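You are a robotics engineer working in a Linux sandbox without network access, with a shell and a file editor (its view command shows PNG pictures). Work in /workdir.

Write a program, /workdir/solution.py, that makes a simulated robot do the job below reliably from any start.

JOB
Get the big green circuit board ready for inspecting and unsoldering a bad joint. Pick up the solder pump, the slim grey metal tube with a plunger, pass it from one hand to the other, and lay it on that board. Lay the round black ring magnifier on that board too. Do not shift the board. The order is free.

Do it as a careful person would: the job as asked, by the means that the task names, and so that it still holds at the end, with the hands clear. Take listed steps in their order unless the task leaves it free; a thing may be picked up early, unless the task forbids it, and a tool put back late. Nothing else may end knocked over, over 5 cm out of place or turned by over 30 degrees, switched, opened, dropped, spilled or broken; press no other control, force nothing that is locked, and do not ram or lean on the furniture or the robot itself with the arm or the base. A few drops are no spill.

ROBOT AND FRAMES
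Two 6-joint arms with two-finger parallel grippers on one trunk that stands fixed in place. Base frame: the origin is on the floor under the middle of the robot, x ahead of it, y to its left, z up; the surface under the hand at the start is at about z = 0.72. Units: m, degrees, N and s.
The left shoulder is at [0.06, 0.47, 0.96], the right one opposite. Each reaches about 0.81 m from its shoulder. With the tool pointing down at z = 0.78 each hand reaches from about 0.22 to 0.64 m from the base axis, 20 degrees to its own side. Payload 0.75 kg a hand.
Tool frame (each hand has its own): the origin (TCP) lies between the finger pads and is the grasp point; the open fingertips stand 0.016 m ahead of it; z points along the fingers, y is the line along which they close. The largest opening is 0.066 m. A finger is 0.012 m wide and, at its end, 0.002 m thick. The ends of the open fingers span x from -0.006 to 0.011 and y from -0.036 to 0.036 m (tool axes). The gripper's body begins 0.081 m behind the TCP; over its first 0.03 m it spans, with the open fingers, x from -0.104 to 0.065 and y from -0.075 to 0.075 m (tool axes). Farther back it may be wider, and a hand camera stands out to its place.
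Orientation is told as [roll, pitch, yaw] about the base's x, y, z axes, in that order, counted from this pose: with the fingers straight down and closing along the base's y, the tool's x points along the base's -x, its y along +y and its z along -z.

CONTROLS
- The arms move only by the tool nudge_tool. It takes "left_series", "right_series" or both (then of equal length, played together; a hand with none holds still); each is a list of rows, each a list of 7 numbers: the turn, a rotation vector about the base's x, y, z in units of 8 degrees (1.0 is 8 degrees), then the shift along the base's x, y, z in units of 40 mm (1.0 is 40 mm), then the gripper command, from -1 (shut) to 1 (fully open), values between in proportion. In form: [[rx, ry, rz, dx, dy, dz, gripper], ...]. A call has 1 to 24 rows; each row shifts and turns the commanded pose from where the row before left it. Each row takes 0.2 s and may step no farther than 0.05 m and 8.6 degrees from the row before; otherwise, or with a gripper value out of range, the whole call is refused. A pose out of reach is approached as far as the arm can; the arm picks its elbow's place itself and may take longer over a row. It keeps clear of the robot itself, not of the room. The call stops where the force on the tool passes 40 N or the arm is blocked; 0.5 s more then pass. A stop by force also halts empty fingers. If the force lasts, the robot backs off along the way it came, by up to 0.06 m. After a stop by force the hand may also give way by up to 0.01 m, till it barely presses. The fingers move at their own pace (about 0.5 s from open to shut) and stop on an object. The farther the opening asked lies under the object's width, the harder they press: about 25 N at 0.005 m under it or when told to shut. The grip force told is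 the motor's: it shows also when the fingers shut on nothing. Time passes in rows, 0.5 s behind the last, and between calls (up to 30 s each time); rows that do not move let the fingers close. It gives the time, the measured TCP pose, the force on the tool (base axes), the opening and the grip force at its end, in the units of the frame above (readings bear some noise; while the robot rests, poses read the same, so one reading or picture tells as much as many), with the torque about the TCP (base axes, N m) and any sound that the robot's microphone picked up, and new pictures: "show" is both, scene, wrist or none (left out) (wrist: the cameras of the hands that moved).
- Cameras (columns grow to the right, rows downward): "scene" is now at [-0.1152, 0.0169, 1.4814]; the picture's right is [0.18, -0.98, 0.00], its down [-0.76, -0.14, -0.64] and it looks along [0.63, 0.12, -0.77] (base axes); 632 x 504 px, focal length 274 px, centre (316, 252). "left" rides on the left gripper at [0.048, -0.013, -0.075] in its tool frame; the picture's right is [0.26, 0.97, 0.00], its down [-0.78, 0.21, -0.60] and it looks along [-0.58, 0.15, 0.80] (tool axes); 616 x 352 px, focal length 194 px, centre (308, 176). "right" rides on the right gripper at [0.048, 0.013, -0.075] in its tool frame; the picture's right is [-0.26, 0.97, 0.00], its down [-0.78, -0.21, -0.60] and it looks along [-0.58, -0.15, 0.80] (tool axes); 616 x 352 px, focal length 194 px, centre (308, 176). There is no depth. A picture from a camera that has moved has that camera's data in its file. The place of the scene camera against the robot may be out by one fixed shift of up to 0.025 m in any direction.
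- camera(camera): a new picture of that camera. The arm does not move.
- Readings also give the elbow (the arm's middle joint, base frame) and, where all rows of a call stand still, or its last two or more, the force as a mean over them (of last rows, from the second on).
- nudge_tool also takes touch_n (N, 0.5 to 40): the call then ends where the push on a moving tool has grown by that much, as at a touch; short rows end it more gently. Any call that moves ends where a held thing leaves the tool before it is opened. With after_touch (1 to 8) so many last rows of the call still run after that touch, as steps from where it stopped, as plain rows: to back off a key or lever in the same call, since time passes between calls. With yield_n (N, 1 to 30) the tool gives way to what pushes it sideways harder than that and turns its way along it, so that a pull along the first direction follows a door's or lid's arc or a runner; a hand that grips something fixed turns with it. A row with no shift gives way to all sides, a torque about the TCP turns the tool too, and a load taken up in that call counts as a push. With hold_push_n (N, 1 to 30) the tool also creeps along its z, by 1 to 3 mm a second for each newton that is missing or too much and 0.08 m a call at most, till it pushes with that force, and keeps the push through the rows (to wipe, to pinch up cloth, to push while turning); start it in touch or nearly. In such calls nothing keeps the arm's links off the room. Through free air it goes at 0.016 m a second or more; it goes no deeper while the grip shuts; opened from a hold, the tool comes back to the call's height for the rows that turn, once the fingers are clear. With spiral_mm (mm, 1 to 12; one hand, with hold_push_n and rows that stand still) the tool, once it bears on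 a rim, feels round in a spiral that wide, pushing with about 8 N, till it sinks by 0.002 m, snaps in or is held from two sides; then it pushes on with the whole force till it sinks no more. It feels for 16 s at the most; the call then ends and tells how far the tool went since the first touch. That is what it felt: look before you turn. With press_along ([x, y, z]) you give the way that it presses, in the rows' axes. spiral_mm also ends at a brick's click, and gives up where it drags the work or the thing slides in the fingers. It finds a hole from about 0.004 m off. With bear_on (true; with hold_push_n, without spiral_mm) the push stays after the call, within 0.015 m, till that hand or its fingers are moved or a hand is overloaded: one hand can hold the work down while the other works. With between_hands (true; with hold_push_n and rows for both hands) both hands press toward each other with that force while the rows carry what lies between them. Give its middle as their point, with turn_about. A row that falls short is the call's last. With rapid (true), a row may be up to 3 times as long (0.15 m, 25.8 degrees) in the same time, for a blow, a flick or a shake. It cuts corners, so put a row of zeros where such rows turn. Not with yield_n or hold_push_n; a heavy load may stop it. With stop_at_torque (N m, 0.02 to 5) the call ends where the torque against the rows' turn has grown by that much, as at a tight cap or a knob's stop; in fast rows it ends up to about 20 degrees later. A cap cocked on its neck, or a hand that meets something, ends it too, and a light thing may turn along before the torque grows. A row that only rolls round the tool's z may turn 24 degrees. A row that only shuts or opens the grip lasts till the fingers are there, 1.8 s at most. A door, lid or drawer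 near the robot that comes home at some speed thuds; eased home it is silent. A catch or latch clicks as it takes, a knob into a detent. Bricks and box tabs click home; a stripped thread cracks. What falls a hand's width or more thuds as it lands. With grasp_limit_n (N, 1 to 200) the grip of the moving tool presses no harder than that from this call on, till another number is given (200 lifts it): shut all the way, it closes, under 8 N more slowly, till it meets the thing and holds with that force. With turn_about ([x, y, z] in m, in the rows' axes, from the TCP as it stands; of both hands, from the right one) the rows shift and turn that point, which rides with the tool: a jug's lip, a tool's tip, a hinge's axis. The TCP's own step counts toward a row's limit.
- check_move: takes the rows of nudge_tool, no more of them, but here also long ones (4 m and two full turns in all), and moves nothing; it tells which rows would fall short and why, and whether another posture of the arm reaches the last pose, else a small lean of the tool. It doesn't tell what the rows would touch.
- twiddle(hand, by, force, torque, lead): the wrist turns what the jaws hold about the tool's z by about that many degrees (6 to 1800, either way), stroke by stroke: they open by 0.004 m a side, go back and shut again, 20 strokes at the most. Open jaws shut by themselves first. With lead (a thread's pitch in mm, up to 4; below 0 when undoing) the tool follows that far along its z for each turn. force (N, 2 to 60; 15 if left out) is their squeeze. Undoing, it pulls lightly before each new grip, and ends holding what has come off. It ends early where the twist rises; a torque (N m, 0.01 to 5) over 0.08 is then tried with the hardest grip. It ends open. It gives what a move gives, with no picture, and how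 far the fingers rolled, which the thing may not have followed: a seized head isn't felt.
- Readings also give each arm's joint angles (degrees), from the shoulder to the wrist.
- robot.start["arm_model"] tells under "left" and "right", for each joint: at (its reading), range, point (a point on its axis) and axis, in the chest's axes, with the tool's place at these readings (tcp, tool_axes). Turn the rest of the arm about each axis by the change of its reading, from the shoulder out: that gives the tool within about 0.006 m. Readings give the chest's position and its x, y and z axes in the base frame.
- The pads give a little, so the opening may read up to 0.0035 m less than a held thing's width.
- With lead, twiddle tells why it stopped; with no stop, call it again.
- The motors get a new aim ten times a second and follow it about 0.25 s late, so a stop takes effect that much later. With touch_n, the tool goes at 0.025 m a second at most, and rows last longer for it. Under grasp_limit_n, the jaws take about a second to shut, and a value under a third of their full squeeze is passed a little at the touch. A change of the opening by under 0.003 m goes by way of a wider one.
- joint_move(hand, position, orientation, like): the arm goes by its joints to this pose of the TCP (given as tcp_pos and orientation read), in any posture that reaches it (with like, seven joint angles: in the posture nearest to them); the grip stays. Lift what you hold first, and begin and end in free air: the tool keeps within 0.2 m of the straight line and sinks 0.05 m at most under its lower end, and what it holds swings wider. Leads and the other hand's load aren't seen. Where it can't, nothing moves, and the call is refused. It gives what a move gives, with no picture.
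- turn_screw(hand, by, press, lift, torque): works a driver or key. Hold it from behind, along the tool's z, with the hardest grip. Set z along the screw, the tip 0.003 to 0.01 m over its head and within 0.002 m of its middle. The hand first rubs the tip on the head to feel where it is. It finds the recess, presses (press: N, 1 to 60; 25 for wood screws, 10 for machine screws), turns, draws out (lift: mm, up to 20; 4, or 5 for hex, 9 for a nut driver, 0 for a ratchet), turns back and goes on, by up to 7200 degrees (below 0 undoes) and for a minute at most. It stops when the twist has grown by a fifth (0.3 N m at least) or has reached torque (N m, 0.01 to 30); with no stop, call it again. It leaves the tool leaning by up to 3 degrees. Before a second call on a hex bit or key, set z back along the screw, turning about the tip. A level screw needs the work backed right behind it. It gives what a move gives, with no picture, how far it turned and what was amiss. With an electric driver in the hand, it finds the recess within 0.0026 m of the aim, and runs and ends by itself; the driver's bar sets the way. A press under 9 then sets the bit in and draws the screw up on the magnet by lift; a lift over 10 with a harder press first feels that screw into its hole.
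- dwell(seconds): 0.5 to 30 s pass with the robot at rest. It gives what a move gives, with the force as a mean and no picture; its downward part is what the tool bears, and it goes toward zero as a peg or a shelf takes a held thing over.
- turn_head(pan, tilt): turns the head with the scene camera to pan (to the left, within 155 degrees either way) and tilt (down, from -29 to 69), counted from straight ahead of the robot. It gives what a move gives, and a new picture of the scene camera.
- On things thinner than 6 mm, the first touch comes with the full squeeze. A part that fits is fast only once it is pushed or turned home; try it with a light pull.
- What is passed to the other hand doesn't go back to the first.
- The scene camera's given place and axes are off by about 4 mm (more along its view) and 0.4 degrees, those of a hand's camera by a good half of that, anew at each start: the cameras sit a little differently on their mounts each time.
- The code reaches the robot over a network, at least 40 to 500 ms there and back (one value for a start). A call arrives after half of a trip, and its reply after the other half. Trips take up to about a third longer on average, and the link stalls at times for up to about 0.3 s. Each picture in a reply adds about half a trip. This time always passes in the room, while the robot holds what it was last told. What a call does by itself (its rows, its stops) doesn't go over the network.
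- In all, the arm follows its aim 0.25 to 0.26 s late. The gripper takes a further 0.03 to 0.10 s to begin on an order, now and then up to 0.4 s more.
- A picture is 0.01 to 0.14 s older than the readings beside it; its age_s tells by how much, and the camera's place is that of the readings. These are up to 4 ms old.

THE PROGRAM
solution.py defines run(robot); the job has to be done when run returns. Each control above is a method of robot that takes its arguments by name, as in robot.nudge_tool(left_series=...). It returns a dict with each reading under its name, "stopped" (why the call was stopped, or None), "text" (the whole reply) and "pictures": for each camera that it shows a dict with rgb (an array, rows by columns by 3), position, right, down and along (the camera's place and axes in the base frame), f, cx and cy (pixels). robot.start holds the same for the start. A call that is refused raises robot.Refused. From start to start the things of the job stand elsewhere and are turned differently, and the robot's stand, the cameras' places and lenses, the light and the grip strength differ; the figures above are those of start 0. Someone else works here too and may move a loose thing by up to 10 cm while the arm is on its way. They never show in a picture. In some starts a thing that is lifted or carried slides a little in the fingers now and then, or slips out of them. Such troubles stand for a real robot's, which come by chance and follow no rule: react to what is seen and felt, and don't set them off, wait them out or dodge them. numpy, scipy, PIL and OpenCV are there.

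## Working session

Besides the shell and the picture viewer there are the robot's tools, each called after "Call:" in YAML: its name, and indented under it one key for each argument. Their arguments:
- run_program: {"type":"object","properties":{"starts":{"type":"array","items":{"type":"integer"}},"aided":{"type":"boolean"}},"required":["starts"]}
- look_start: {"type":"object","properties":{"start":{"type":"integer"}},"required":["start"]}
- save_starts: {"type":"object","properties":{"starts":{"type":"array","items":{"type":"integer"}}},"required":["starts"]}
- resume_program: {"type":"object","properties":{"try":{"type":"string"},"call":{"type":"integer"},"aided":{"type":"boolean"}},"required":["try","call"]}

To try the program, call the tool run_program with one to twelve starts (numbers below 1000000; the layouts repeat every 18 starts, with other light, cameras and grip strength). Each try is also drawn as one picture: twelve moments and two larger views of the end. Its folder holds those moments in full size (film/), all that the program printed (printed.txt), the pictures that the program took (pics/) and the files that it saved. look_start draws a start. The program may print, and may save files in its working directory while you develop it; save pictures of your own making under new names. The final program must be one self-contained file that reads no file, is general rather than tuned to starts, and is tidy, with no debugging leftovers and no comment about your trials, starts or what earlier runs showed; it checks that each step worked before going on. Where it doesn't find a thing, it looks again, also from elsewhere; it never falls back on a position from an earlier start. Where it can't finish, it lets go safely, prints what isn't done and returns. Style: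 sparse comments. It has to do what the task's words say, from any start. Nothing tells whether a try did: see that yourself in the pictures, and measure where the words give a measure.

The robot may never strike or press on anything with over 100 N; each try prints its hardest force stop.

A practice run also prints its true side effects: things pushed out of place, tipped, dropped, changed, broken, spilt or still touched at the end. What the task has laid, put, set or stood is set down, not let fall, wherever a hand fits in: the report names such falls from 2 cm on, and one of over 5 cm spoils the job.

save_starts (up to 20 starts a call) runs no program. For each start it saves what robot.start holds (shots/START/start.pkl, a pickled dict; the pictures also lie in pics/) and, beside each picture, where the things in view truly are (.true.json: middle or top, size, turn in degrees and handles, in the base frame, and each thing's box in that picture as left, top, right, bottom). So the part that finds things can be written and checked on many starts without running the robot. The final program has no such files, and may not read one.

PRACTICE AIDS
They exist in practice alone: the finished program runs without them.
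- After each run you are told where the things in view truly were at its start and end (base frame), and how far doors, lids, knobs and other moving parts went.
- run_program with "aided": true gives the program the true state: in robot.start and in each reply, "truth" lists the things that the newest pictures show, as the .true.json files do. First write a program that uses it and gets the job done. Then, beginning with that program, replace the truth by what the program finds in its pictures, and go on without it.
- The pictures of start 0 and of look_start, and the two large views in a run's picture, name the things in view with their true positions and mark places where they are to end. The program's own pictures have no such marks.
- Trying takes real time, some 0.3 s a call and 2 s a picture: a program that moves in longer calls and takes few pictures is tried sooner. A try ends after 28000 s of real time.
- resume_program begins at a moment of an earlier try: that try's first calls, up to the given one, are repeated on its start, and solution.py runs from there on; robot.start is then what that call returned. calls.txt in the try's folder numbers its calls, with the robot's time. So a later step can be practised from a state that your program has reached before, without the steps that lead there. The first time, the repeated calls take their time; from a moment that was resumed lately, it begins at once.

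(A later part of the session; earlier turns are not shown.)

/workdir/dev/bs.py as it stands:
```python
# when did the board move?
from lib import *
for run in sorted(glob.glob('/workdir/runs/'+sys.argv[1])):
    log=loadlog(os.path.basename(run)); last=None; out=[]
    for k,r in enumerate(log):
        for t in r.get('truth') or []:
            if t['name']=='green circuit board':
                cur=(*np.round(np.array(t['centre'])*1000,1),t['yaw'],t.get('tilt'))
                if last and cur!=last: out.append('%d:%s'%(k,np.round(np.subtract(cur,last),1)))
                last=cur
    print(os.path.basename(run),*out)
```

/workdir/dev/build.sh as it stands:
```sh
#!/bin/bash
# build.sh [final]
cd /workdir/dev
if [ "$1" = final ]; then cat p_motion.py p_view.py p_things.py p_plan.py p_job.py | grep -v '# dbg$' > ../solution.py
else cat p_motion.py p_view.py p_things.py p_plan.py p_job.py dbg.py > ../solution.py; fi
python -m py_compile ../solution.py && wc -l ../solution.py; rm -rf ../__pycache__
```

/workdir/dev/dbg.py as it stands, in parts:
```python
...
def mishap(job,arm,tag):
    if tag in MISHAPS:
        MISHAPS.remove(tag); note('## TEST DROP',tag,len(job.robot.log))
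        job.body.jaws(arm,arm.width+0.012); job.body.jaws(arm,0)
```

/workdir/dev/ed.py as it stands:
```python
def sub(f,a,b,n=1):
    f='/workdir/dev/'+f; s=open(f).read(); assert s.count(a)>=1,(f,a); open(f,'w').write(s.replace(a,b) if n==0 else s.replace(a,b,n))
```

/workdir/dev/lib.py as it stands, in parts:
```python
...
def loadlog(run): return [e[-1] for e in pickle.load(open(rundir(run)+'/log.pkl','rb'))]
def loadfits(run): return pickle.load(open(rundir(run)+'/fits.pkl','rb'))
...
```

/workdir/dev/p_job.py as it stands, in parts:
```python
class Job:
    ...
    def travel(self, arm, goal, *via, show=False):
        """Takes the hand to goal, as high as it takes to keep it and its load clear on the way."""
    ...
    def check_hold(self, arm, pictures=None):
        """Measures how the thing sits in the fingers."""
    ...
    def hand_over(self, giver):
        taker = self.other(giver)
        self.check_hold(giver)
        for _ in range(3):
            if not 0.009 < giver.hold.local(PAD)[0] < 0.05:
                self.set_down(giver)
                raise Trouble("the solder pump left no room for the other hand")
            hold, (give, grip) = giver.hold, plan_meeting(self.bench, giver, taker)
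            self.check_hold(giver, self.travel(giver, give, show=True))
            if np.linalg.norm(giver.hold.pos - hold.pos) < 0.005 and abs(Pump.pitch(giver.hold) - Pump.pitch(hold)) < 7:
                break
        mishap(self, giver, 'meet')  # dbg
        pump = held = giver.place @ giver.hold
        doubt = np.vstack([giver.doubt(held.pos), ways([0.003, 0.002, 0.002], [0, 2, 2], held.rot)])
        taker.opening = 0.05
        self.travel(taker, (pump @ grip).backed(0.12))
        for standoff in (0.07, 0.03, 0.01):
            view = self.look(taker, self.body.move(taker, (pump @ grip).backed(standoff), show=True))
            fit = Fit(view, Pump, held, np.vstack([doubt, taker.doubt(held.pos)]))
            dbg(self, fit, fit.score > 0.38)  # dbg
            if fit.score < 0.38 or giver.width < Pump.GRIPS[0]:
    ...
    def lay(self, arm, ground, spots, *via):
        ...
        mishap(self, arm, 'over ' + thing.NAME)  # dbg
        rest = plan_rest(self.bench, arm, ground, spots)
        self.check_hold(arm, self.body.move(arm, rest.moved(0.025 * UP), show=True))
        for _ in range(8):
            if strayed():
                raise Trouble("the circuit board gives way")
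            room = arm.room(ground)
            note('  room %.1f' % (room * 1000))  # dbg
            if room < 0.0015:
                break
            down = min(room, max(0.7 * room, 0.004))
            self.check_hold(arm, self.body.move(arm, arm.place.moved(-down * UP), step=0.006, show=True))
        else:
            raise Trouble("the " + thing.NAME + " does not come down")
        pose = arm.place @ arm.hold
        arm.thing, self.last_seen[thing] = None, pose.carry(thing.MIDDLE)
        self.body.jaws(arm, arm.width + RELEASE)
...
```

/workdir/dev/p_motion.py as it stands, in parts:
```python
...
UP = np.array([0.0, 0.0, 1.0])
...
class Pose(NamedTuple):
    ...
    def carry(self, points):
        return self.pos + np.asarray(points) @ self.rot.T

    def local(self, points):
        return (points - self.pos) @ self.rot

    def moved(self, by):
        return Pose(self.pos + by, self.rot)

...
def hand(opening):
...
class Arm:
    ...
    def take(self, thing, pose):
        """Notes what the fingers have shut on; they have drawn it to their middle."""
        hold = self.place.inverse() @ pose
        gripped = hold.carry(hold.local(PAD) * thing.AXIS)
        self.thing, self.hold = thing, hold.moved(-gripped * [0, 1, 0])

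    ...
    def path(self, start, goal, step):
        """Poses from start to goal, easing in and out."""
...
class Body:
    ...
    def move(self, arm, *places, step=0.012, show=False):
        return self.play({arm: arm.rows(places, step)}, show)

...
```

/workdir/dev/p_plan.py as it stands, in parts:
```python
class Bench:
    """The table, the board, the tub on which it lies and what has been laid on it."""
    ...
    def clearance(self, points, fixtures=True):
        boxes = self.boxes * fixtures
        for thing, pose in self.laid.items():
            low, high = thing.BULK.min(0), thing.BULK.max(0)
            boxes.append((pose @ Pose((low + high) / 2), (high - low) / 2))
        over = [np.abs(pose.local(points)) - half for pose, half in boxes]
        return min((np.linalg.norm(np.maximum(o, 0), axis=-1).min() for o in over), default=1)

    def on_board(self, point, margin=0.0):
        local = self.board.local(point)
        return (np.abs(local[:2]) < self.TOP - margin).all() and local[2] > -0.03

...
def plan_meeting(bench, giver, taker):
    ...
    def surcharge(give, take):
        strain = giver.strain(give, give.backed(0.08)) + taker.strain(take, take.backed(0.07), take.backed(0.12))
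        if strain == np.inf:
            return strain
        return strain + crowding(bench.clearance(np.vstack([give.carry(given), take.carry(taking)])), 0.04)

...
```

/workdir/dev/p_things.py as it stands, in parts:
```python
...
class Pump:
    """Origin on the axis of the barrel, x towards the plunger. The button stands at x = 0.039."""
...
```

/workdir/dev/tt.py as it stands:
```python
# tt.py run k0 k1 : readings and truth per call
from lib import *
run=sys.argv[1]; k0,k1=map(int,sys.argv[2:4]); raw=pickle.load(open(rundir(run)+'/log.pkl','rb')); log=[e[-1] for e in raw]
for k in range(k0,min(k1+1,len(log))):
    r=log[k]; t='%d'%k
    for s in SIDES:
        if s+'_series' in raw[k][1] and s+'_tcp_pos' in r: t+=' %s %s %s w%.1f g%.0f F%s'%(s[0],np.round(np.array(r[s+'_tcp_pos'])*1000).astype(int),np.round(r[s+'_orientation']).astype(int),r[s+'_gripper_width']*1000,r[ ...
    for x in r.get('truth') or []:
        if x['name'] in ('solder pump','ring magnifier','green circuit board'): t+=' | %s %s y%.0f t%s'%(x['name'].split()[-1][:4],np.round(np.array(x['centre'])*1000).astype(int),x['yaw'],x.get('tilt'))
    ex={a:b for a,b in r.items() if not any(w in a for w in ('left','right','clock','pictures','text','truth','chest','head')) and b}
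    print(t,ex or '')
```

Call:
run_program:
  starts: [47,49,50]
  aided: true

```text
start 47: the program ran to its end; ended at 276 s after 105 calls; force stops 0; side effects: none; picture: runs/013_start47/film.png
truly, at the start (base frame, m): solder pump middle [0.43, -0.333, 0.73], turned 98.0 degrees; green circuit board middle [0.503, -0.067, 0.785], turned -106.0 degrees; ring magnifier middle [0.483, 0.4, 0.728], turned -2.0 degrees; blue film capacitor middle [0.49, 0.031, 0.752], turned -49.0 degrees; open parts tub middle [0.52, 0.0, 0.755], turned -90.0 degrees; solder pump plunger middle [0.441, -0.414, 0.73], slid to -0.0 (shut 0.0, open 0.032); black wire offcut middle [0.623, -0.214, 0.726]; black point-three microfarad capacitor middle [0.521, 0.031, 0.732], turned -87.0 degrees; brown four microfarad capacitor middle [0.57, 0.036, 0.755], turned -17.0 degrees; brown five microfarad capacitor middle [0.567, 0.027, 0.734], turned -9.0 degrees; hand coil of solder middle [0.679, -0.231, 0.728], turned -78.0 degrees; long-nose pliers handle middle [0.69, 0.021, 0.732], turned to -0.0 degrees (shut 0.0, open 32.0)
truly, at the end (base frame, m): solder pump middle [0.455, -0.015, 0.813], turned 127.0 degrees; green circuit board middle [0.503, -0.067, 0.785], turned -106.0 degrees; ring magnifier middle [0.377, -0.045, 0.81], turned 177.0 degrees; solder pump plunger middle [0.504, -0.08, 0.81], slid to -0.0 (shut 0.0, open 0.032); black wire offcut middle [0.623, -0.214, 0.726]; hand coil of solder middle [0.679, -0.231, 0.728], turned -78.0 degrees; forty-seven ohm resistor middle [0.65, 0.543, 0.725], turned -82.0 degrees; rusty flat file middle [0.715, -0.394, 0.726], turned 164.0 degrees; red screwdriver middle [0.813, -0.368, 0.736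], turned -6.0 degrees
truly, parts that move: solder pump plunger slides from 0 (shut) to 32 (open) mm: -0 at the start, -0 to -0 on the way, -0 at the end; long-nose pliers handle turns from 0 (shut) to 32 (open) degrees: -0 at the start, -0 to -0 on the way, -0 at the end; solder pump button slides from 0 (shut) to 3 (open) mm: -0 at the start, -0 to -0 on the way, -0 at the end; wire strippers handle turns from 0 (shut) to 32 (open) degrees: -0 at the start, -0 to -0 on the way, -0 at the end
Setback: stopped in row 2 (left hand): the held thing left the tool; the commanded pose is now the measured one
Setback: the solder pump slipped out
Setback: the ring magnifier slipped out

start 49: the program ran to its end; ended at 389 s after 150 calls; force stops 2, the hardest at 40 N; side effects: none; picture: runs/013_start49/film.png
truly, at the start (base frame, m): solder pump middle [0.397, -0.382, 0.73], turned 125.0 degrees; green circuit board middle [0.503, -0.117, 0.785], turned -106.0 degrees; ring magnifier middle [0.503, 0.127, 0.728], turned 140.0 degrees; blue film capacitor middle [0.49, -0.019, 0.752], turned -49.0 degrees; solder pump plunger middle [0.445, -0.448, 0.73], slid to -0.0 (shut 0.0, open 0.032); open parts tub middle [0.52, -0.05, 0.755], turned -90.0 degrees; brown four microfarad capacitor middle [0.57, -0.014, 0.755], turned -17.0 degrees; brown five microfarad capacitor middle [0.567, -0.023, 0.734], turned -9.0 degrees; black wire offcut middle [0.623, -0.264, 0.726]; hand coil of solder middle [0.679, -0.281, 0.728], turned -78.0 degrees
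truly, at the end (base frame, m): solder pump middle [0.386, -0.05, 0.813], turned -130.0 degrees; green circuit board middle [0.503, -0.117, 0.785], turned -106.0 degrees; ring magnifier middle [0.459, -0.1, 0.809], turned -2.0 degrees; solder pump button middle [0.418, -0.028, 0.809], slid to -0.0 (shut 0.0, open 0.003); black wire offcut middle [0.623, -0.264, 0.726]; solder pump plunger middle [0.439, 0.012, 0.816], slid to -0.0 (shut 0.0, open 0.032); hand coil of solder middle [0.679, -0.281, 0.728], turned -78.0 degrees; forty-seven ohm resistor middle [0.65, 0.493, 0.725], turned -82.0 degrees; open parts tub middle [0.52, -0.05, 0.755], turned -90.0 degrees; blue film capacitor middle [0.49, -0.019, 0.752], turned -49.0 degrees
truly, parts that move: solder pump plunger slides from 0 (shut) to 32 (open) mm: -0 at the start, -0 to -0 on the way, -0 at the end; solder pump button slides from 0 (shut) to 3 (open) mm: -0 at the start, -0 to -0 on the way, -0 at the end; wire strippers handle turns from 0 (shut) to 32 (open) degrees: -0 at the start, -0 to -0 on the way, -0 at the end; long-nose pliers handle turns from 0 (shut) to 32 (open) degrees: -0 at the start, -0 to -0 on the way, -0 at the end
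Setback: the solder pump is no longer where it was
Setback: the taking hand does not see the solder pump
Setback: the solder pump slipped out
Setback: the solder pump slipped out
Setback: the solder pump slipped out
Setback: the ring magnifier slipped out

start 50: the program ran to its end; ended at 303 s after 114 calls; force stops 0; side effects: none; picture: runs/013_start50/film.png
truly, at the start (base frame, m): solder pump middle [0.511, -0.26, 0.73], turned -10.0 degrees; green circuit board middle [0.553, -0.067, 0.785], turned -106.0 degrees; ring magnifier middle [0.526, 0.378, 0.728], turned 115.0 degrees; blue film capacitor middle [0.54, 0.031, 0.752], turned -49.0 degrees; black point-three microfarad capacitor middle [0.571, 0.031, 0.732], turned -87.0 degrees; open parts tub middle [0.57, 0.0, 0.755], turned -90.0 degrees; brown four microfarad capacitor middle [0.62, 0.036, 0.755], turned -17.0 degrees; solder pump plunger middle [0.43, -0.246, 0.73], slid to -0.0 (shut 0.0, open 0.032); brown five microfarad capacitor middle [0.617, 0.027, 0.734], turned -9.0 degrees; solder pump button middle [0.473, -0.253, 0.742], slid to -0.0 (shut 0.0, open 0.003); long-nose pliers handle middle [0.74, 0.021, 0.732], turned to -0.0 degrees (shut 0.0, open 32.0)
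truly, at the end (base frame, m): solder pump middle [0.47, 0.003, 0.813], turned 155.0 degrees; green circuit board middle [0.553, -0.067, 0.785], turned -106.0 degrees; ring magnifier middle [0.424, -0.045, 0.809], turned 172.0 degrees; solder pump button middle [0.5, -0.025, 0.812], slid to -0.0 (shut 0.0, open 0.003); solder pump plunger middle [0.544, -0.033, 0.812], slid to -0.0 (shut 0.0, open 0.032)
truly, parts that move: solder pump plunger slides from 0 (shut) to 32 (open) mm: -0 at the start, -0 to -0 on the way, -0 at the end; solder pump button slides from 0 (shut) to 3 (open) mm: -0 at the start, -0 to -0 on the way, -0 at the end; long-nose pliers handle turns from 0 (shut) to 32 (open) degrees: -0 at the start, -0 to -0 on the way, -0 at the end
Setback: the solder pump is no longer where it was
Setback: the taking hand does not see the solder pump
Setback: the solder pump slipped out
Setback: the ring magnifier slipped out
```

```bash
cd /workdir/dev; sed -i 's/^MISHAPS=.*/MISHAPS=[]/' dbg.py; python bs.py '013*'; python gp.py '013*'; grep -v BAD ../runs/013_start49/dbg.txt | cut -c1-100 | sed -n '/TEST DROP meet/,/TEST DROP over/p' | grep -v boar | head -80; python - <<'E'
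from lib import *
log=loadlog('013_start49')
for k,r in enumerate(log):
    if r.get('stopped'): print(k,r['stopped'][:90])
E
```

```text
013_start47
013_start49 39:[ 0.  0. -1.  0. -1.] 40:[0. 0. 1. 0. 1.] 52:[ 0.  0.  0.  0. -1.] 53:[0. 0. 0. 0. 1.] 80:[ 0.  0.  0.  0. -1.] 81:[0. 0. 0. 0. 1.] 104:[ 0.  0.  0.  0. -1.]
013_start50 39:[ 0.  0.  0.  0. -1.] 40:[0. 0. 0. 0. 1.] 90:[ 0.  0.  0.  0. -1.] 105:[0. 0. 0. 0. 1.] 111:[ 0.  0.  0.  0. -1.]
013_start47 sold rest 9.3 est-true [1.3 2.3 1.3] tips 6.9 low 2.3 true gap 2.0
013_start49 sold rest 8.3 est-true [1.5 1.3 2.1 1.6] tips 2.3 low 3.2 true gap 4.7
013_start50 sold rest 8.3 est-true [1.1 0.9] tips 11.7 low 4.0 true gap 5.1
## TEST DROP meet 21
## SETBACK 25 the taking hand does not see the solder pump
   plan look there cost 2.80
33 r pump 0.76 u0.10 s0.94 z0.6 at [409. -81. 812.] yaw -14 d [-1.5 -1.1 -1.4]
33 r pump 0.76 u0.10 s0.94 z2.4 at [409. -82. 813.] yaw -14 d [-16.    5.1  -0.2]
   plan grip the solder pump cost 1.17
34 r pump 0.67 u0.11 s0.87 z0.2 at [409. -82. 813.] yaw -14 d [ 0.6 -0.6 -0.1]
35 r pump 0.66 u0.13 s0.83 z0.4 at [409. -81. 813.] yaw -15 d [0.  0.4 0.4]
36 r pump 0.63 u0.22 s0.83 z0.2 at [409. -82. 814.] yaw -15 d [ 0.1 -0.5  0.2]
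  grip miss [-0.6 -0.9  4.2]
  grip miss [-1.  -0.4 -0.5] [-5.4, -5.7, 4.1]
## SETBACK 41 the solder pump slipped out
   plan look there cost 2.80
46 r pump 0.74 u0.11 s1.00 z0.3 at [408. -79. 812.] yaw -15 d [-1.5  0.4 -0.8]
46 r pump 0.74 u0.11 s1.00 z2.6 at [409. -80. 813.] yaw -14 d [-16.1   6.7   0.6]
   plan grip the solder pump cost 1.17
47 r pump 0.68 u0.11 s0.89 z0.2 at [408. -80. 813.] yaw -14 d [-0.1 -0.3 -0. ]
48 r pump 0.67 u0.13 s0.83 z0.3 at [408. -79. 813.] yaw -15 d [ 0.   0.3 -0.1]
49 r pump 0.63 u0.22 s0.83 z0.2 at [409. -80. 813.] yaw -15 d [ 0.3 -0.1  0.4]
  grip miss [-1.   0.3  2.6]
  grip miss [ 0.6 -0.7  0.5] [0.5, -0.7, 3.8]
54 r pump 0.71 u0.34 s0.60 z0.7 hold [23.2  0.9 11.2] s 21.3 pitch -0.7 w 18.7
   plan bring the hands together cost 2.81
57 r pump 0.60 u0.24 s0.54 z1.3 hold [23.4  2.  14.2] s 21.5 pitch -0.5 w 18.6
60 l pump 0.61 u0.22 s1.00 z0.8 at [406. -92. 865.] yaw -20 d [-2.2 -0.5 -0.7]
61 l pump 0.62 u0.26 s1.00 z1.0 at [406. -92. 865.] yaw -19 d [-2.5 -1.3 -1.1]
62 l pump 0.65 u0.30 s1.00 z1.1 at [405. -92. 864.] yaw -19 d [-2.7 -1.2 -1.6]
  take miss [0.9 0.2 0.2]
## TEST DROP before solder pump 68
## SETBACK 70 the solder pump slipped out
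   plan look there cost 3.21
74 l pump 0.66 u0.12 s1.00 z2.7 at [ 400. -104.  812.] yaw -10 d [17.  -3.3 -0.2]
74 l pump 0.62 u0.11 s1.00 z2.8 at [ 406. -104.  814.] yaw -12 d [-18.9   4.2   2.4]
   plan grip the solder pump cost 21.55
75 l pump 0.64 u0.13 s0.96 z0.2 at [ 400. -104.  812.] yaw -10 d [-0.5  0.4  0. ]
76 l pump 0.60 u0.15 s0.96 z0.4 at [ 401. -104.  812.] yaw -10 d [ 1.1  0.4 -0.1]
77 l pump 0.51 u0.16 s0.92 z0.4 at [ 400. -103.  812.] yaw -10 d [-0.6  0.4  0.3]
  grip miss [ 0.3 -1.1  4.5]
  grip miss [ 0.1  0.4 -0.2] [-15.2, 28.4, 1.5]
## SETBACK 82 the solder pump slipped out
   plan look there cost 3.21
88 l pump 0.71 u0.13 s1.00 z1.5 at [ 400. -101.  809.] yaw -20 d [ 2.9  1.3 -3.1]
88 l pump 0.56 u0.13 s1.00 z1.4 at [ 419. -105.  814.] yaw 160 d [-5.9  4.4  2.2]
88 l pump 0.71 u0.13 s1.00 z2.8 at [ 400. -100.  811.] yaw -21 d [-12.    9.1  -0.5]
   plan grip the solder pump cost 14.01
90 l pump 0.74 u0.12 s1.00 z0.6 at [398. -98. 812.] yaw -20 d [-1.6  1.9 -0. ]
91 l pump 0.70 u0.14 s0.83 z0.4 at [398. -98. 811.] yaw -20 d [-0.2 -0.6 -1.2]
92 l pump 0.70 u0.19 s0.90 z0.2 at [399. -98. 811.] yaw -20 d [ 0.6  0.2 -0.4]
  grip miss [-0.2 -1.   3.6]
  grip miss [-0.3  0.7  0.9] [-9.7, 17.9, 3.1]
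97 l pump 0.69 u0.28 s0.69 z1.4 hold [-12.2   1.6   5.5] s 10.2 pitch -27.1 w 19.1
   plan lay the solder pump cost 10.31
98 l pump 0.63 u0.30 s0.67 z0.6 hold [-13.4   0.7   5.5] s 11.2 pitch -26.8 w 19.1
   plan lay the solder pump cost 10.31
99 l pump 0.61 u0.28 s0.65 z0.3 hold [-13.    1.1   5.5] s 10.9 pitch -27.0 w 19.1
  room 18.6
100 l pump 0.57 u0.30 s0.69 z0.3 hold [-13.8   0.8   5.7] s 11.6 pitch -26.4 w 19.1
  room 8.7
101 l pump 0.53 u0.27 s0.67 z0.3 hold [-14.1   1.2   5.7] s 11.8 pitch -26.5 w 19.1
  room 6.4
102 l pump 0.54 u0.27 s0.67 z0.3 hold [-13.5   0.8   5.7] s 11.2 pitch -27.1 w 19.1
  room 2.1
103 l pump 0.54 u0.27 s0.65 z0.2 hold [-12.5   0.8   5.7] s 10.2 pitch -27.5 w 19.1
  room -3.7
   plan look there cost 2.90
107 l pump 0.57 u0.09 s0.79 z2.2 at [362. -54. 815.] yaw 49 d [ 5.3 -6.6  0.4]
109 s magn 0.85 u0.07 s1.00 z0.3 at [483. 123. 728.] yaw 0 d [-1.5 -0.7  0. ]
109 s magn 0.75 u0.20 s1.00 z0.7 at [697. 494. 728.] yaw 0 d [-3.3 -2.   0. ]
   plan look there cost 2.80
110 l magn 0.79 u0.08 s1.00 z0.3 at [486. 123. 727.] yaw 0 d [-0.8 -0.3 -0.9]
   plan grip the ring magnifier cost 0.02
111 l magn 0.79 u0.09 s1.00 z0.6 at [489. 127. 729.] yaw -45 d [2.8 4.  1.2]
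112 l magn 0.77 u0.14 s1.00 z0.5 at [487. 127. 729.] yaw -45 d [-1.1 -0.5 -0. ]
113 l magn 0.76 u0.30 s1.00 z0.6 at [487. 126. 729.] yaw -45 d [-0.3 -0.4 -0.1]
  grip miss [0.1 0.4 3.5]
  grip miss [ 1.2 -0.   0.1] [-14.2, 10.5, 5.8]
   plan lift it clear cost 0.00
118 l magn 0.81 u0.36 s0.83 z0.7 hold [ 3.5 -0.1 10.4] s -1.7 pitch 17.9 w 51.9
   plan lay the ring magnifier cost 7.26
121 l magn 0.82 u0.15 s0.84 z1.1 hold [ 6.1  0.  12.9] s -0.6 pitch 20.3 w 51.7
42 stopped in row 1 (right hand): the held thing left the tool; the commanded pose is now the
83 stopped in row 1 (left hand): the held thing left the tool; the commanded pose is now the 
86 stopped in row 4 (left hand): the force on the tool passed its limit at 40 N (the readings
87 stopped in row 5 (left hand): the force on the tool passed its limit at 40 N (the readings
```

```bash
cd /workdir/dev; python tt.py 013_start49 37 42 | cut -c1-140; python tt.py 013_start49 51 53 | cut -c1-140; python tt.py 013_start49 77 105 | cut -c1-125;  python - <<'E'
from lib import *
log=loadlog('013_start49')
for k in list(range(77,89))+list(range(98,106)):
    print(k,log[k].get('left_joint angles'))
E
```

```text
37 r [453 -84 828] [  4   2 -16] w36.0 g0 F[-4 -4  5] | pump [431 -79 812] y166 t87 | boar [ 503 -117  785] y-106 t3 | magn [503 127 728] y1
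38 r [452 -84 823] [  3   2 -15] w28.0 g0 F[-5 -6  4] | pump [431 -79 812] y166 t87 | boar [ 503 -117  785] y-106 t3 | magn [503 127 728] y1
39 r [452 -84 823] [  3   2 -15] w19.0 g33 F[-14 -12   2] | pump [432 -78 812] y167 t88 | boar [ 503 -117  784] y-106 t2 | magn [503 127 728
40 r [453 -85 859] [  3   2 -15] w0.0 g26 F[-1 -2 -8] | pump [431 -77 812] y166 t87 | boar [ 503 -117  785] y-106 t3 | magn [503 127 728] y1
41 | pump [431 -77 812] y166 t87 | boar [ 503 -117  785] y-106 t3 | magn [503 127 728] y140 t0 
42 r [453 -84 861] [  3   2 -15] w0.0 g25 F[-10 -10  -2] | pump [431 -77 812] y166 t87 | boar [ 503 -117  785] y-106 t3 | magn [503 127 728]
51 r [453 -82 824] [  4   2 -16] w28.2 g0 F[ 0 -1  4] | pump [431 -77 812] y166 t87 | boar [ 503 -117  785] y-106 t3 | magn [503 127 728] y1
52 r [453 -82 824] [  4   1 -16] w18.7 g33 F[ 0 -1  4] | pump [432 -75 812] y166 t88 | boar [ 503 -117  785] y-106 t2 | magn [503 127 728] y
53 r [452 -82 860] [  3   2 -16] w18.7 g33 F[-1 -2 -9] | pump [431 -76 848] y166 t88 | boar [ 503 -117  785] y-106 t3 | magn [503 127 728] y
77 l [424 -93 838] [-12 -27  -3] w35.9 g0 F[-16  29   1] | pump [ 423 -101  811] y171 t93 | boar [ 503 -117  785] y-106 t3 | 
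78 l [428 -93 831] [-12 -27  -4] w35.9 g0 F[-16  27   2] | pump [ 423 -101  811] y171 t93 | boar [ 503 -117  785] y-106 t3 | 
79 l [430 -95 827] [-12 -27  -4] w28.1 g0 F[-15  28   2] | pump [ 423 -101  811] y171 t93 | boar [ 503 -117  785] y-106 t3 | 
80 l [430 -96 828] [-13 -27  -4] w19.1 g33 F[-16  28   2] | pump [ 423 -102  811] y171 t88 | boar [ 503 -117  785] y-106 t2 |
81 l [432 -97 866] [-12 -27  -4] w0.0 g26 F[-3  5 -8] | pump [421 -95 811] y160 t93 | boar [ 503 -117  785] y-106 t3 | magn [
82 | pump [421 -95 811] y160 t93 | boar [ 503 -117  785] y-106 t3 | magn [503 127 728] y140 t0 
83 l [432 -97 867] [-12 -27  -4] w0.0 g25 F[ 2 -3 -1] | pump [421 -95 811] y160 t93 | boar [ 503 -117  785] y-106 t3 | magn [
84 l [432 -97 867] [-12 -27  -4] w0.0 g26 F[ 2 -2  0] | pump [421 -95 811] y160 t93 | boar [ 503 -117  785] y-106 t3 | magn [
85 l [432 -97 867] [-12 -27  -4] w36.0 g0 F[0 1 0] | pump [421 -95 811] y160 t93 | boar [ 503 -117  785] y-106 t3 | magn [503
86 l [429 -96 870] [-12 -27  -4] w36.0 g0 F[-17  29  -1] | pump [421 -95 811] y160 t93 | boar [ 503 -117  785] y-106 t3 | mag
87 l [426 -93 871] [-12 -27  -4] w36.0 g0 F[-17  29  -2] | pump [421 -95 811] y160 t93 | boar [ 503 -117  785] y-106 t3 | mag
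88 l [399 -37 926] [ -4 -15 -58] w66.0 g0 F[ 20 -28   1] | pump [421 -95 811] y160 t93 | boar [ 503 -117  785] y-106 t3 | mag
89 l [392 -69 924] [  17   16 -172] w35.9 g0 F[  6 -12   4] | pump [421 -95 811] y160 t93 | boar [ 503 -117  785] y-106 t3 | 
90 l [391 -75 921] [  8  25 162] w35.9 g0 F[  8 -13   4] | pump [421 -95 811] y160 t93 | boar [ 503 -117  785] y-106 t3 | mag
91 l [409 -80 843] [  6  25 162] w35.9 g0 F[-14  25   3] | pump [421 -95 811] y160 t93 | boar [ 503 -117  785] y-106 t3 | mag
92 l [421 -91 836] [  7  27 163] w35.9 g0 F[-16  26   3] | pump [421 -95 811] y160 t93 | boar [ 503 -117  785] y-106 t3 | mag
93 l [427 -93 828] [  7  27 163] w35.9 g0 F[-16  30   1] | pump [421 -95 811] y160 t93 | boar [ 503 -117  785] y-106 t3 | mag
94 l [428 -92 825] [  7  27 164] w27.9 g0 F[-10  18   3] | pump [421 -95 811] y160 t93 | boar [ 503 -117  785] y-106 t3 | mag
95 l [429 -93 825] [  7  27 164] w19.1 g33 F[-17  29   0] | pump [422 -96 811] y160 t92 | boar [ 503 -117  785] y-106 t3 | ma
96 l [432 -94 866] [  7  27 164] w19.1 g33 F[-3  5 -7] | pump [424 -96 852] y161 t92 | boar [ 503 -117  785] y-106 t3 | magn 
97 | pump [424 -96 853] y161 t92 | boar [ 503 -117  785] y-106 t3 | magn [503 127 728] y140 t0 
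98 l [382 -33 871] [  16   25 -123] w19.1 g32 F[ 0  2 -7] | pump [381 -45 861] y-130 t79 | boar [ 503 -117  785] y-106 t3 | m
99 l [380 -32 849] [  23   24 -119] w19.1 g33 F[ 14 -31  -4] | pump [381 -46 840] y-130 t73 | boar [ 503 -117  785] y-106 t3 
100 l [380 -31 839] [  23   24 -119] w19.1 g34 F[ 4 -8  2] | pump [380 -46 830] y-130 t73 | boar [ 503 -117  785] y-106 t3 | 
101 l [380 -32 836] [  23   24 -119] w19.1 g33 F[ 1 -5  5] | pump [381 -47 828] y-130 t72 | boar [ 503 -117  785] y-106 t3 | 
102 l [380 -31 832] [  23   24 -119] w19.1 g33 F[ 2 -5  4] | pump [380 -46 823] y-130 t72 | boar [ 503 -117  785] y-106 t3 | 
103 l [379 -30 827] [  23   24 -119] w19.1 g33 F[-4 11  4] | pump [380 -45 818] y-130 t73 | boar [ 503 -117  785] y-106 t3 | 
104 l [380 -30 826] [  23   24 -119] w29.3 g0 F[-10  26   1] | pump [385 -51 813] y-130 t119 | boar [ 503 -117  785] y-106 t2
105 l [381 -33 883] [  23   24 -119] w29.3 g0 F[ 2 -3 -7] | pump [385 -51 813] y-130 t119 | boar [ 503 -117  785] y-106 t2 | 
77 [61.6, 60.2, 0.0, 38.5, -18.2, 57.3, 62.1]
78 [61.3, 61.3, 0.0, 37.6, -18.3, 57.0, 61.4]
79 [61.1, 62.0, 0.0, 37.2, -18.0, 56.2, 60.8]
80 [61.1, 62.0, 0.0, 37.0, -17.8, 56.2, 60.8]
81 [61.1, 61.7, 0.0, 30.2, -16.9, 63.4, 58.6]
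82 None
83 [61.1, 61.7, 0.0, 30.1, -16.9, 63.4, 58.6]
84 [61.1, 61.7, 0.0, 30.1, -16.9, 63.4, 58.6]
85 [61.1, 61.7, 0.0, 30.1, -16.9, 63.4, 58.6]
86 [61.3, 60.6, 0.0, 31.6, -17.0, 63.3, 59.0]
87 [61.5, 59.4, 0.0, 33.5, -17.2, 63.3, 59.4]
88 [54.9, 47.0, 0.0, 43.3, 4.5, 75.3, -3.8]
98 [66.9, 59.8, 0.0, 33.0, -29.6, 87.7, -58.1]
99 [67.8, 55.3, 0.0, 47.1, -33.5, 76.1, -48.1]
100 [67.8, 55.3, 0.0, 49.2, -34.0, 73.9, -46.8]
101 [67.8, 55.4, 0.0, 49.4, -34.1, 73.4, -46.4]
102 [67.8, 55.5, 0.0, 50.1, -34.3, 72.6, -45.8]
103 [67.8, 56.0, 0.0, 50.2, -34.3, 72.6, -45.8]
104 [67.8, 56.2, 0.0, 49.8, -34.3, 72.9, -45.9]
105 [67.9, 53.3, 0.0, 44.5, -33.2, 79.6, -50.8]
```

```bash
cd /workdir/dev; cat > x_depth.py <<'E'
import numpy as np
def run(robot):
    DEEPER=0.0
    def go(rows,g):
        r=robot.nudge_tool(right_series=[[0,0,0,0,0,z/0.04,g] for z in rows]); print(np.round(r['right_tcp_pos'],4),r['right_gripper_width'],r['right_finger_force'],r['right_ft_force'],r['stopped']); return r
    g=2*0.028/0.066-1
    if DEEPER: go([-DEEPER/2,-DEEPER/2,0],g)
    go([0,0],-1)
    go([0.014,0.004,0.004,0.004],-1)
    for _ in range(3): go([0.004]*3,-1)
E
cp x_depth.py ../solution.py
```

```text
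(no output)
```

Call:
resume_program:
  try: "011_start39"
  call: 9
  aided: true

```text
start 39: the program ran to its end; ended at 43 s after 5 calls; force stops 0; side effects: none; picture: runs/014_start39/film.png
truly, at the start (base frame, m): solder pump middle [0.457, -0.361, 0.73], turned 112.0 degrees; green circuit board middle [0.503, -0.067, 0.785], turned -106.0 degrees; ring magnifier middle [0.385, 0.158, 0.728], turned -149.0 degrees; solder pump plunger middle [0.488, -0.436, 0.73], slid to -0.0 (shut 0.0, open 0.032); blue film capacitor middle [0.49, 0.031, 0.752], turned -49.0 degrees; black eight microfarad capacitor middle [0.479, 0.025, 0.733], turned -89.0 degrees; open parts tub middle [0.52, 0.0, 0.755], turned -90.0 degrees; black wire offcut middle [0.623, -0.214, 0.726]; black point-three microfarad capacitor middle [0.521, 0.031, 0.732], turned -87.0 degrees; brown four microfarad capacitor middle [0.57, 0.036, 0.755], turned -17.0 degrees; brown five microfarad capacitor middle [0.567, 0.027, 0.734], turned -9.0 degrees; hand coil of solder middle [0.679, -0.231, 0.728], turned -78.0 degrees; rusty flat file middle [0.715, -0.394, 0.726], turned 164.0 degrees; red screwdriver middle [0.813, -0.368, 0.736], turned -6.0 degrees; terminal strip middle [0.777, -0.381, 0.73], turned -85.0 degrees; wire strippers middle [0.796, -0.459, 0.732], turned -62.0 degrees
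truly, at the end (base frame, m): solder pump middle [0.435, -0.367, 0.73], turned 112.0 degrees; green circuit board middle [0.503, -0.067, 0.785], turned -106.0 degrees; ring magnifier middle [0.385, 0.158, 0.728], turned -149.0 degrees; black wire offcut middle [0.623, -0.214, 0.726]; rusty flat file middle [0.715, -0.394, 0.726], turned 164.0 degrees; red screwdriver middle [0.813, -0.368, 0.736], turned -6.0 degrees; terminal strip middle [0.777, -0.381, 0.73], turned -85.0 degrees; grey wire offcut middle [0.766, -0.501, 0.725]; wire strippers middle [0.796, -0.459, 0.732], turned -62.0 degrees; wire strippers handle middle [0.814, -0.441, 0.733], turned to -0.0 degrees (shut 0.0, open 32.0); tissue scrap middle [0.828, -0.395, 0.729]; crocodile clip jaw middle [0.832, -0.355, 0.727], turned to -0.0 degrees (shut 0.0, open 24.0); open parts tub middle [0.52, 0.0, 0.755], turned -90.0 degrees; crocodile clip middle [0.839, -0.362, 0.727], turned 174.0 degrees; green tub lid middle [0.834, -0.244, 0.729], turned -88.0 degrees; black eight microfarad capacitor middle [0.479, 0.025, 0.733], turned -89.0 degrees
truly, parts that move: solder pump plunger slides from 0 (shut) to 32 (open) mm: -0 at the start, -0 to -0 on the way, -0 at the end; wire strippers handle turns from 0 (shut) to 32 (open) degrees: -0 at the start, -0 to -0 on the way, -0 at the end; crocodile clip jaw turns from 0 (shut) to 24 (open) degrees: -0 at the start, -0 to -0 on the way, -0 at the end
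[ 0.4682 -0.3817  0.7421] 0.0178 28.9 [-13.8, -3.0, 5.7] None
[ 0.4613 -0.3832  0.7516] 0.0178 29.2 [-3.1, -0.1, -9.5] None
[ 0.4624 -0.3827  0.7645] 0.0192 0.0 [1.9, -0.3, -8.7] None
[ 0.4621 -0.3831  0.7655] 0.0 22.6 [-3.9, -2.3, 1.1] stopped in row 2 (right hand): the held thing left the tool; the commanded pose is now the measured one
[ 0.4586 -0.3835  0.7668] 0.0 22.8 [5.6, 0.6, -9.1] None
```

```bash
cd /workdir/dev; sed -i 's/go(\[0.014,0.004,0.004,0.004\],-1)/go([0.014,0.003],-1)/; s/for _ in range(3): go(\[0.004\]\*3,-1)/for _ in range(4): go([0.003]*2,-1)/' x_depth.py; cp x_depth.py ../solution.py
```

```text
(no output)
```

Call:
resume_program:
  try: "013_start49"
  call: 38
  aided: true

```text
start 49: the program ran to its end; ended at 117 s after 6 calls; force stops 0; side effects: pump is still touched; picture: runs/015_start49/film.png
truly, at the start (base frame, m): solder pump middle [0.397, -0.382, 0.73], turned 125.0 degrees; green circuit board middle [0.503, -0.117, 0.785], turned -106.0 degrees; ring magnifier middle [0.503, 0.127, 0.728], turned 140.0 degrees; blue film capacitor middle [0.49, -0.019, 0.752], turned -49.0 degrees; solder pump plunger middle [0.445, -0.448, 0.73], slid to -0.0 (shut 0.0, open 0.032); open parts tub middle [0.52, -0.05, 0.755], turned -90.0 degrees; brown four microfarad capacitor middle [0.57, -0.014, 0.755], turned -17.0 degrees; brown five microfarad capacitor middle [0.567, -0.023, 0.734], turned -9.0 degrees; black wire offcut middle [0.623, -0.264, 0.726]; hand coil of solder middle [0.679, -0.281, 0.728], turned -78.0 degrees
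truly, at the end (base frame, m): solder pump middle [0.428, -0.082, 0.817], turned 167.0 degrees; green circuit board middle [0.503, -0.117, 0.785], turned -106.0 degrees; ring magnifier middle [0.503, 0.127, 0.728], turned 140.0 degrees; solder pump plunger middle [0.507, -0.101, 0.816], slid to -0.0 (shut 0.0, open 0.032); blue film capacitor middle [0.49, -0.019, 0.752], turned -49.0 degrees; open parts tub middle [0.52, -0.05, 0.755], turned -90.0 degrees; black point-three microfarad capacitor middle [0.521, -0.019, 0.732], turned -87.0 degrees; brown four microfarad capacitor middle [0.57, -0.014, 0.755], turned -17.0 degrees; brown five microfarad capacitor middle [0.567, -0.023, 0.734], turned -9.0 degrees; long-nose pliers handle middle [0.69, -0.029, 0.732], turned to -0.0 degrees (shut 0.0, open 32.0); black wire offcut middle [0.623, -0.264, 0.726]; long-nose pliers middle [0.704, -0.017, 0.732], turned 92.0 degrees; red test lead middle [0.763, 0.082, 0.74]; black test lead middle [0.766, 0.098, 0.737]; black test probe middle [0.776, 0.159, 0.731], turned -10.0 degrees; forty-seven ohm resistor middle [0.65, 0.493, 0.725], turned -82.0 degrees
truly, parts that move: solder pump plunger slides from 0 (shut) to 32 (open) mm: -0 at the start, -0 to -0 on the way, -0 at the end; wire strippers handle turns from 0 (shut) to 32 (open) degrees: -0 at the start, -0 to -0 on the way, -0 at the end; crocodile clip jaw turns from 0 (shut) to 24 (open) degrees: -0 at the start, -0 to -0 on the way, -0 at the end; long-nose pliers handle turns from 0 (shut) to 32 (open) degrees: -0 at the start, -0 to -0 on the way, -0 at the end
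[ 0.4525 -0.0837  0.8228] 0.0188 33.1 [-15.1, -13.5, 1.5] None
[ 0.4502 -0.0872  0.8254] 0.0188 33.3 [-8.1, -7.6, -3.0] None
[ 0.4495 -0.088   0.8275] 0.0188 33.1 [-6.9, -6.3, -5.8] None
[ 0.4489 -0.0885  0.8293] 0.0188 32.6 [-4.7, -4.5, -7.4] None
[ 0.4488 -0.0883  0.8325] 0.0188 32.8 [-2.7, -2.7, -8.5] None
[ 0.4488 -0.0884  0.8371] 0.0188 32.4 [-1.5, -1.5, -8.8] None
```

```bash
cd /workdir/dev; cat > x_depth.py <<'E'
import numpy as np
def run(robot):
    DEEPER=0.0
    def go(rows,g):
        r=robot.nudge_tool(right_series=[[0,0,0,0,0,z/0.04,g] for z in rows],show='wrist')
        t=[t for t in r['truth'] if t['name']=='solder pump'][0]
        print(np.round(r['right_tcp_pos'],4),r['right_gripper_width'],r['right_finger_force'],r['stopped'],t['centre'],t['tilt']); return r
    g=2*0.028/0.066-1
    if DEEPER: go([-DEEPER/2,-DEEPER/2,0],g)
    go([0,0],-1)
    go([0.014,0.003],-1)
    for _ in range(6): go([0.003]*2,-1)
E
cp x_depth.py ../solution.py
```

```text
(no output)
```

Call:
resume_program:
  try: "013_start49"
  call: 38
  aided: true

```text
start 49: the program ran to its end; ended at 120 s after 8 calls; force stops 0; side effects: pump is still touched; picture: runs/016_start49/film.png
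truly, at the start (base frame, m): solder pump middle [0.397, -0.382, 0.73], turned 125.0 degrees; green circuit board middle [0.503, -0.117, 0.785], turned -106.0 degrees; ring magnifier middle [0.503, 0.127, 0.728], turned 140.0 degrees; blue film capacitor middle [0.49, -0.019, 0.752], turned -49.0 degrees; solder pump plunger middle [0.445, -0.448, 0.73], slid to -0.0 (shut 0.0, open 0.032); open parts tub middle [0.52, -0.05, 0.755], turned -90.0 degrees; brown four microfarad capacitor middle [0.57, -0.014, 0.755], turned -17.0 degrees; brown five microfarad capacitor middle [0.567, -0.023, 0.734], turned -9.0 degrees; black wire offcut middle [0.623, -0.264, 0.726]; hand coil of solder middle [0.679, -0.281, 0.728], turned -78.0 degrees
truly, at the end (base frame, m): solder pump middle [0.429, -0.082, 0.838], turned 166.0 degrees; green circuit board middle [0.503, -0.117, 0.785], turned -106.0 degrees; ring magnifier middle [0.503, 0.127, 0.728], turned 140.0 degrees; solder pump button middle [0.469, -0.079, 0.837], slid to -0.0 (shut 0.0, open 0.003); solder pump plunger middle [0.508, -0.101, 0.835], slid to -0.0 (shut 0.0, open 0.032); blue film capacitor middle [0.49, -0.019, 0.752], turned -49.0 degrees; open parts tub middle [0.52, -0.05, 0.755], turned -90.0 degrees; black one-point-five microfarad capacitor middle [0.501, -0.089, 0.73], turned 1.0 degrees; black eight microfarad capacitor middle [0.479, -0.025, 0.733], turned -89.0 degrees; black point-three microfarad capacitor middle [0.521, -0.019, 0.732], turned -87.0 degrees; brown four microfarad capacitor middle [0.57, -0.014, 0.755], turned -17.0 degrees; brown five microfarad capacitor middle [0.567, -0.023, 0.734], turned -9.0 degrees; long-nose pliers handle middle [0.69, -0.029, 0.732],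 turned to -0.0 degrees (shut 0.0, open 32.0); black wire offcut middle [0.623, -0.264, 0.726]; long-nose pliers middle [0.704, -0.017, 0.732], turned 92.0 degrees; red test lead middle [0.763, 0.082, 0.74]
truly, parts that move: solder pump plunger slides from 0 (shut) to 32 (open) mm: -0 at the start, -0 to -0 on the way, -0 at the end; solder pump button slides from 0 (shut) to 3 (open) mm: -0 at the start, -0 to -0 on the way, -0 at the end; long-nose pliers handle turns from 0 (shut) to 32 (open) degrees: -0 at the start, -0 to -0 on the way, -0 at the end
[ 0.4525 -0.0837  0.8228] 0.0188 33.1 None [0.432, -0.078, 0.812] 88
[ 0.4502 -0.087   0.8268] 0.0188 33.1 None [0.429, -0.081, 0.816] 89
[ 0.4504 -0.087   0.8303] 0.0188 32.9 None [0.43, -0.081, 0.82] 90
[ 0.4495 -0.0879  0.8315] 0.0188 33.1 None [0.429, -0.082, 0.821] 90
[ 0.4492 -0.0878  0.8345] 0.0188 33.0 None [0.428, -0.082, 0.824] 90
[ 0.4493 -0.0878  0.8384] 0.0188 33.1 None [0.428, -0.082, 0.828] 90
[ 0.4493 -0.0878  0.8433] 0.0188 32.8 None [0.428, -0.082, 0.833] 91
[ 0.4496 -0.0877  0.8486] 0.0188 32.9 None [0.429, -0.082, 0.838] 91
```

```bash
cd /workdir/dev; python - <<'E'
from ed import sub
sub('p_job.py','if room < 0.0015:','if room < 0.0025:')
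sub('p_plan.py','np.vstack([give.carry(given), take.carry(taking)])), 0.04)','np.vstack([give.carry(given), take.carry(taking)])), 0.03)')
E
python t.py | cut -c1-110 | awk '{print $1, $0}' | grep -o "meet[^l]*" | sort | uniq -c
python - <<'E'
from lib import *
# estimated clearance of hands over the board during the hand-over
for run in sorted(glob.glob('/workdir/runs/01[13]*')):
    name=os.path.basename(run); log=loadlog(name); fits,board=loadfits(name); bench=Bench(Pose(*board),{}); out={}
    for f in fits:
        if f['shape']==Pump.NAME and f['place'] and 0.84<f['pose'][0][2] and bench.on_board(f['pose'][0]) and abs(f['place'][1][2,1])>0.6:
            out.setdefault(f['side'],[]).append((round(1000*bench.clearance(Pose(*f['place']).carry(hand(0.05)))),round(1000*bench.board.local(f['pose'][0])[2])))
    print(name,{s:min(v) for s,v in out.items()})
E
./build.sh
```

```text
      1 meet(  -0 p 12 r-55)z0.864 
      1 meet( -10 p 12 r-45)z0.865 
     10 meet( -10 p 12 r-50)z0.865 
      4 meet( -20 p 12 r-45)z0.865 
      2 meet( -20 p 12 r-50)z0.865 
011_start37 {'right': (40, 67), 'left': (34, 65)}
011_start39 {'right': (30, 61), 'left': (31, 61)}
011_start43 {'right': (41, 71), 'left': (39, 69)}
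011_start44 {'right': (32, 62), 'left': (29, 60)}
011_start45 {'right': (27, 58), 'left': (22, 52)}
011_start46 {'right': (42, 70), 'left': (44, 74)}
013_start47 {'right': (20, 52), 'left': (34, 58)}
013_start49 {'right': (16, 48), 'left': (39, 62)}
013_start50 {'right': (37, 67), 'left': (41, 64)}
1221 ../solution.py
```

```bash
cd /workdir/dev; python - <<'E'
from ed import sub
sub('p_job.py','self.check_hold(giver, self.travel(giver, give, show=True))','self.check_hold(giver, self.travel(giver, give.moved(0.025 * UP), show=True))')
sub('p_job.py','''        mishap(self, giver, 'meet')  # dbg
''','''        self.check_hold(giver, self.body.move(giver, give, show=True))
        mishap(self, giver, 'meet')  # dbg
''')
E
cat > mt.py <<'E'
from lib import *
# estimated clearance of hands over the board during the hand-over
for run in sorted(glob.glob('/workdir/runs/'+sys.argv[1])):
    name=os.path.basename(run); log=loadlog(name); fits,board=loadfits(name); bench=Bench(Pose(*board),{}); out={}
    for f in fits:
        if f['shape']==Pump.NAME and f['place'] and 0.83<f['pose'][0][2] and bench.on_board(f['pose'][0]) and abs(f['place'][1][2,1])>0.6:
            out.setdefault(f['side'],[]).append((round(1000*bench.clearance(Pose(*f['place']).carry(hand(0.05)))),round(1000*bench.board.local(f['pose'][0])[2])))
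    print(name,{s:min(v) for s,v in out.items()})
E
./build.sh; grep -n "^MISHAPS" ../solution.py
```

```text
1222 ../solution.py
1218:MISHAPS=[]
```

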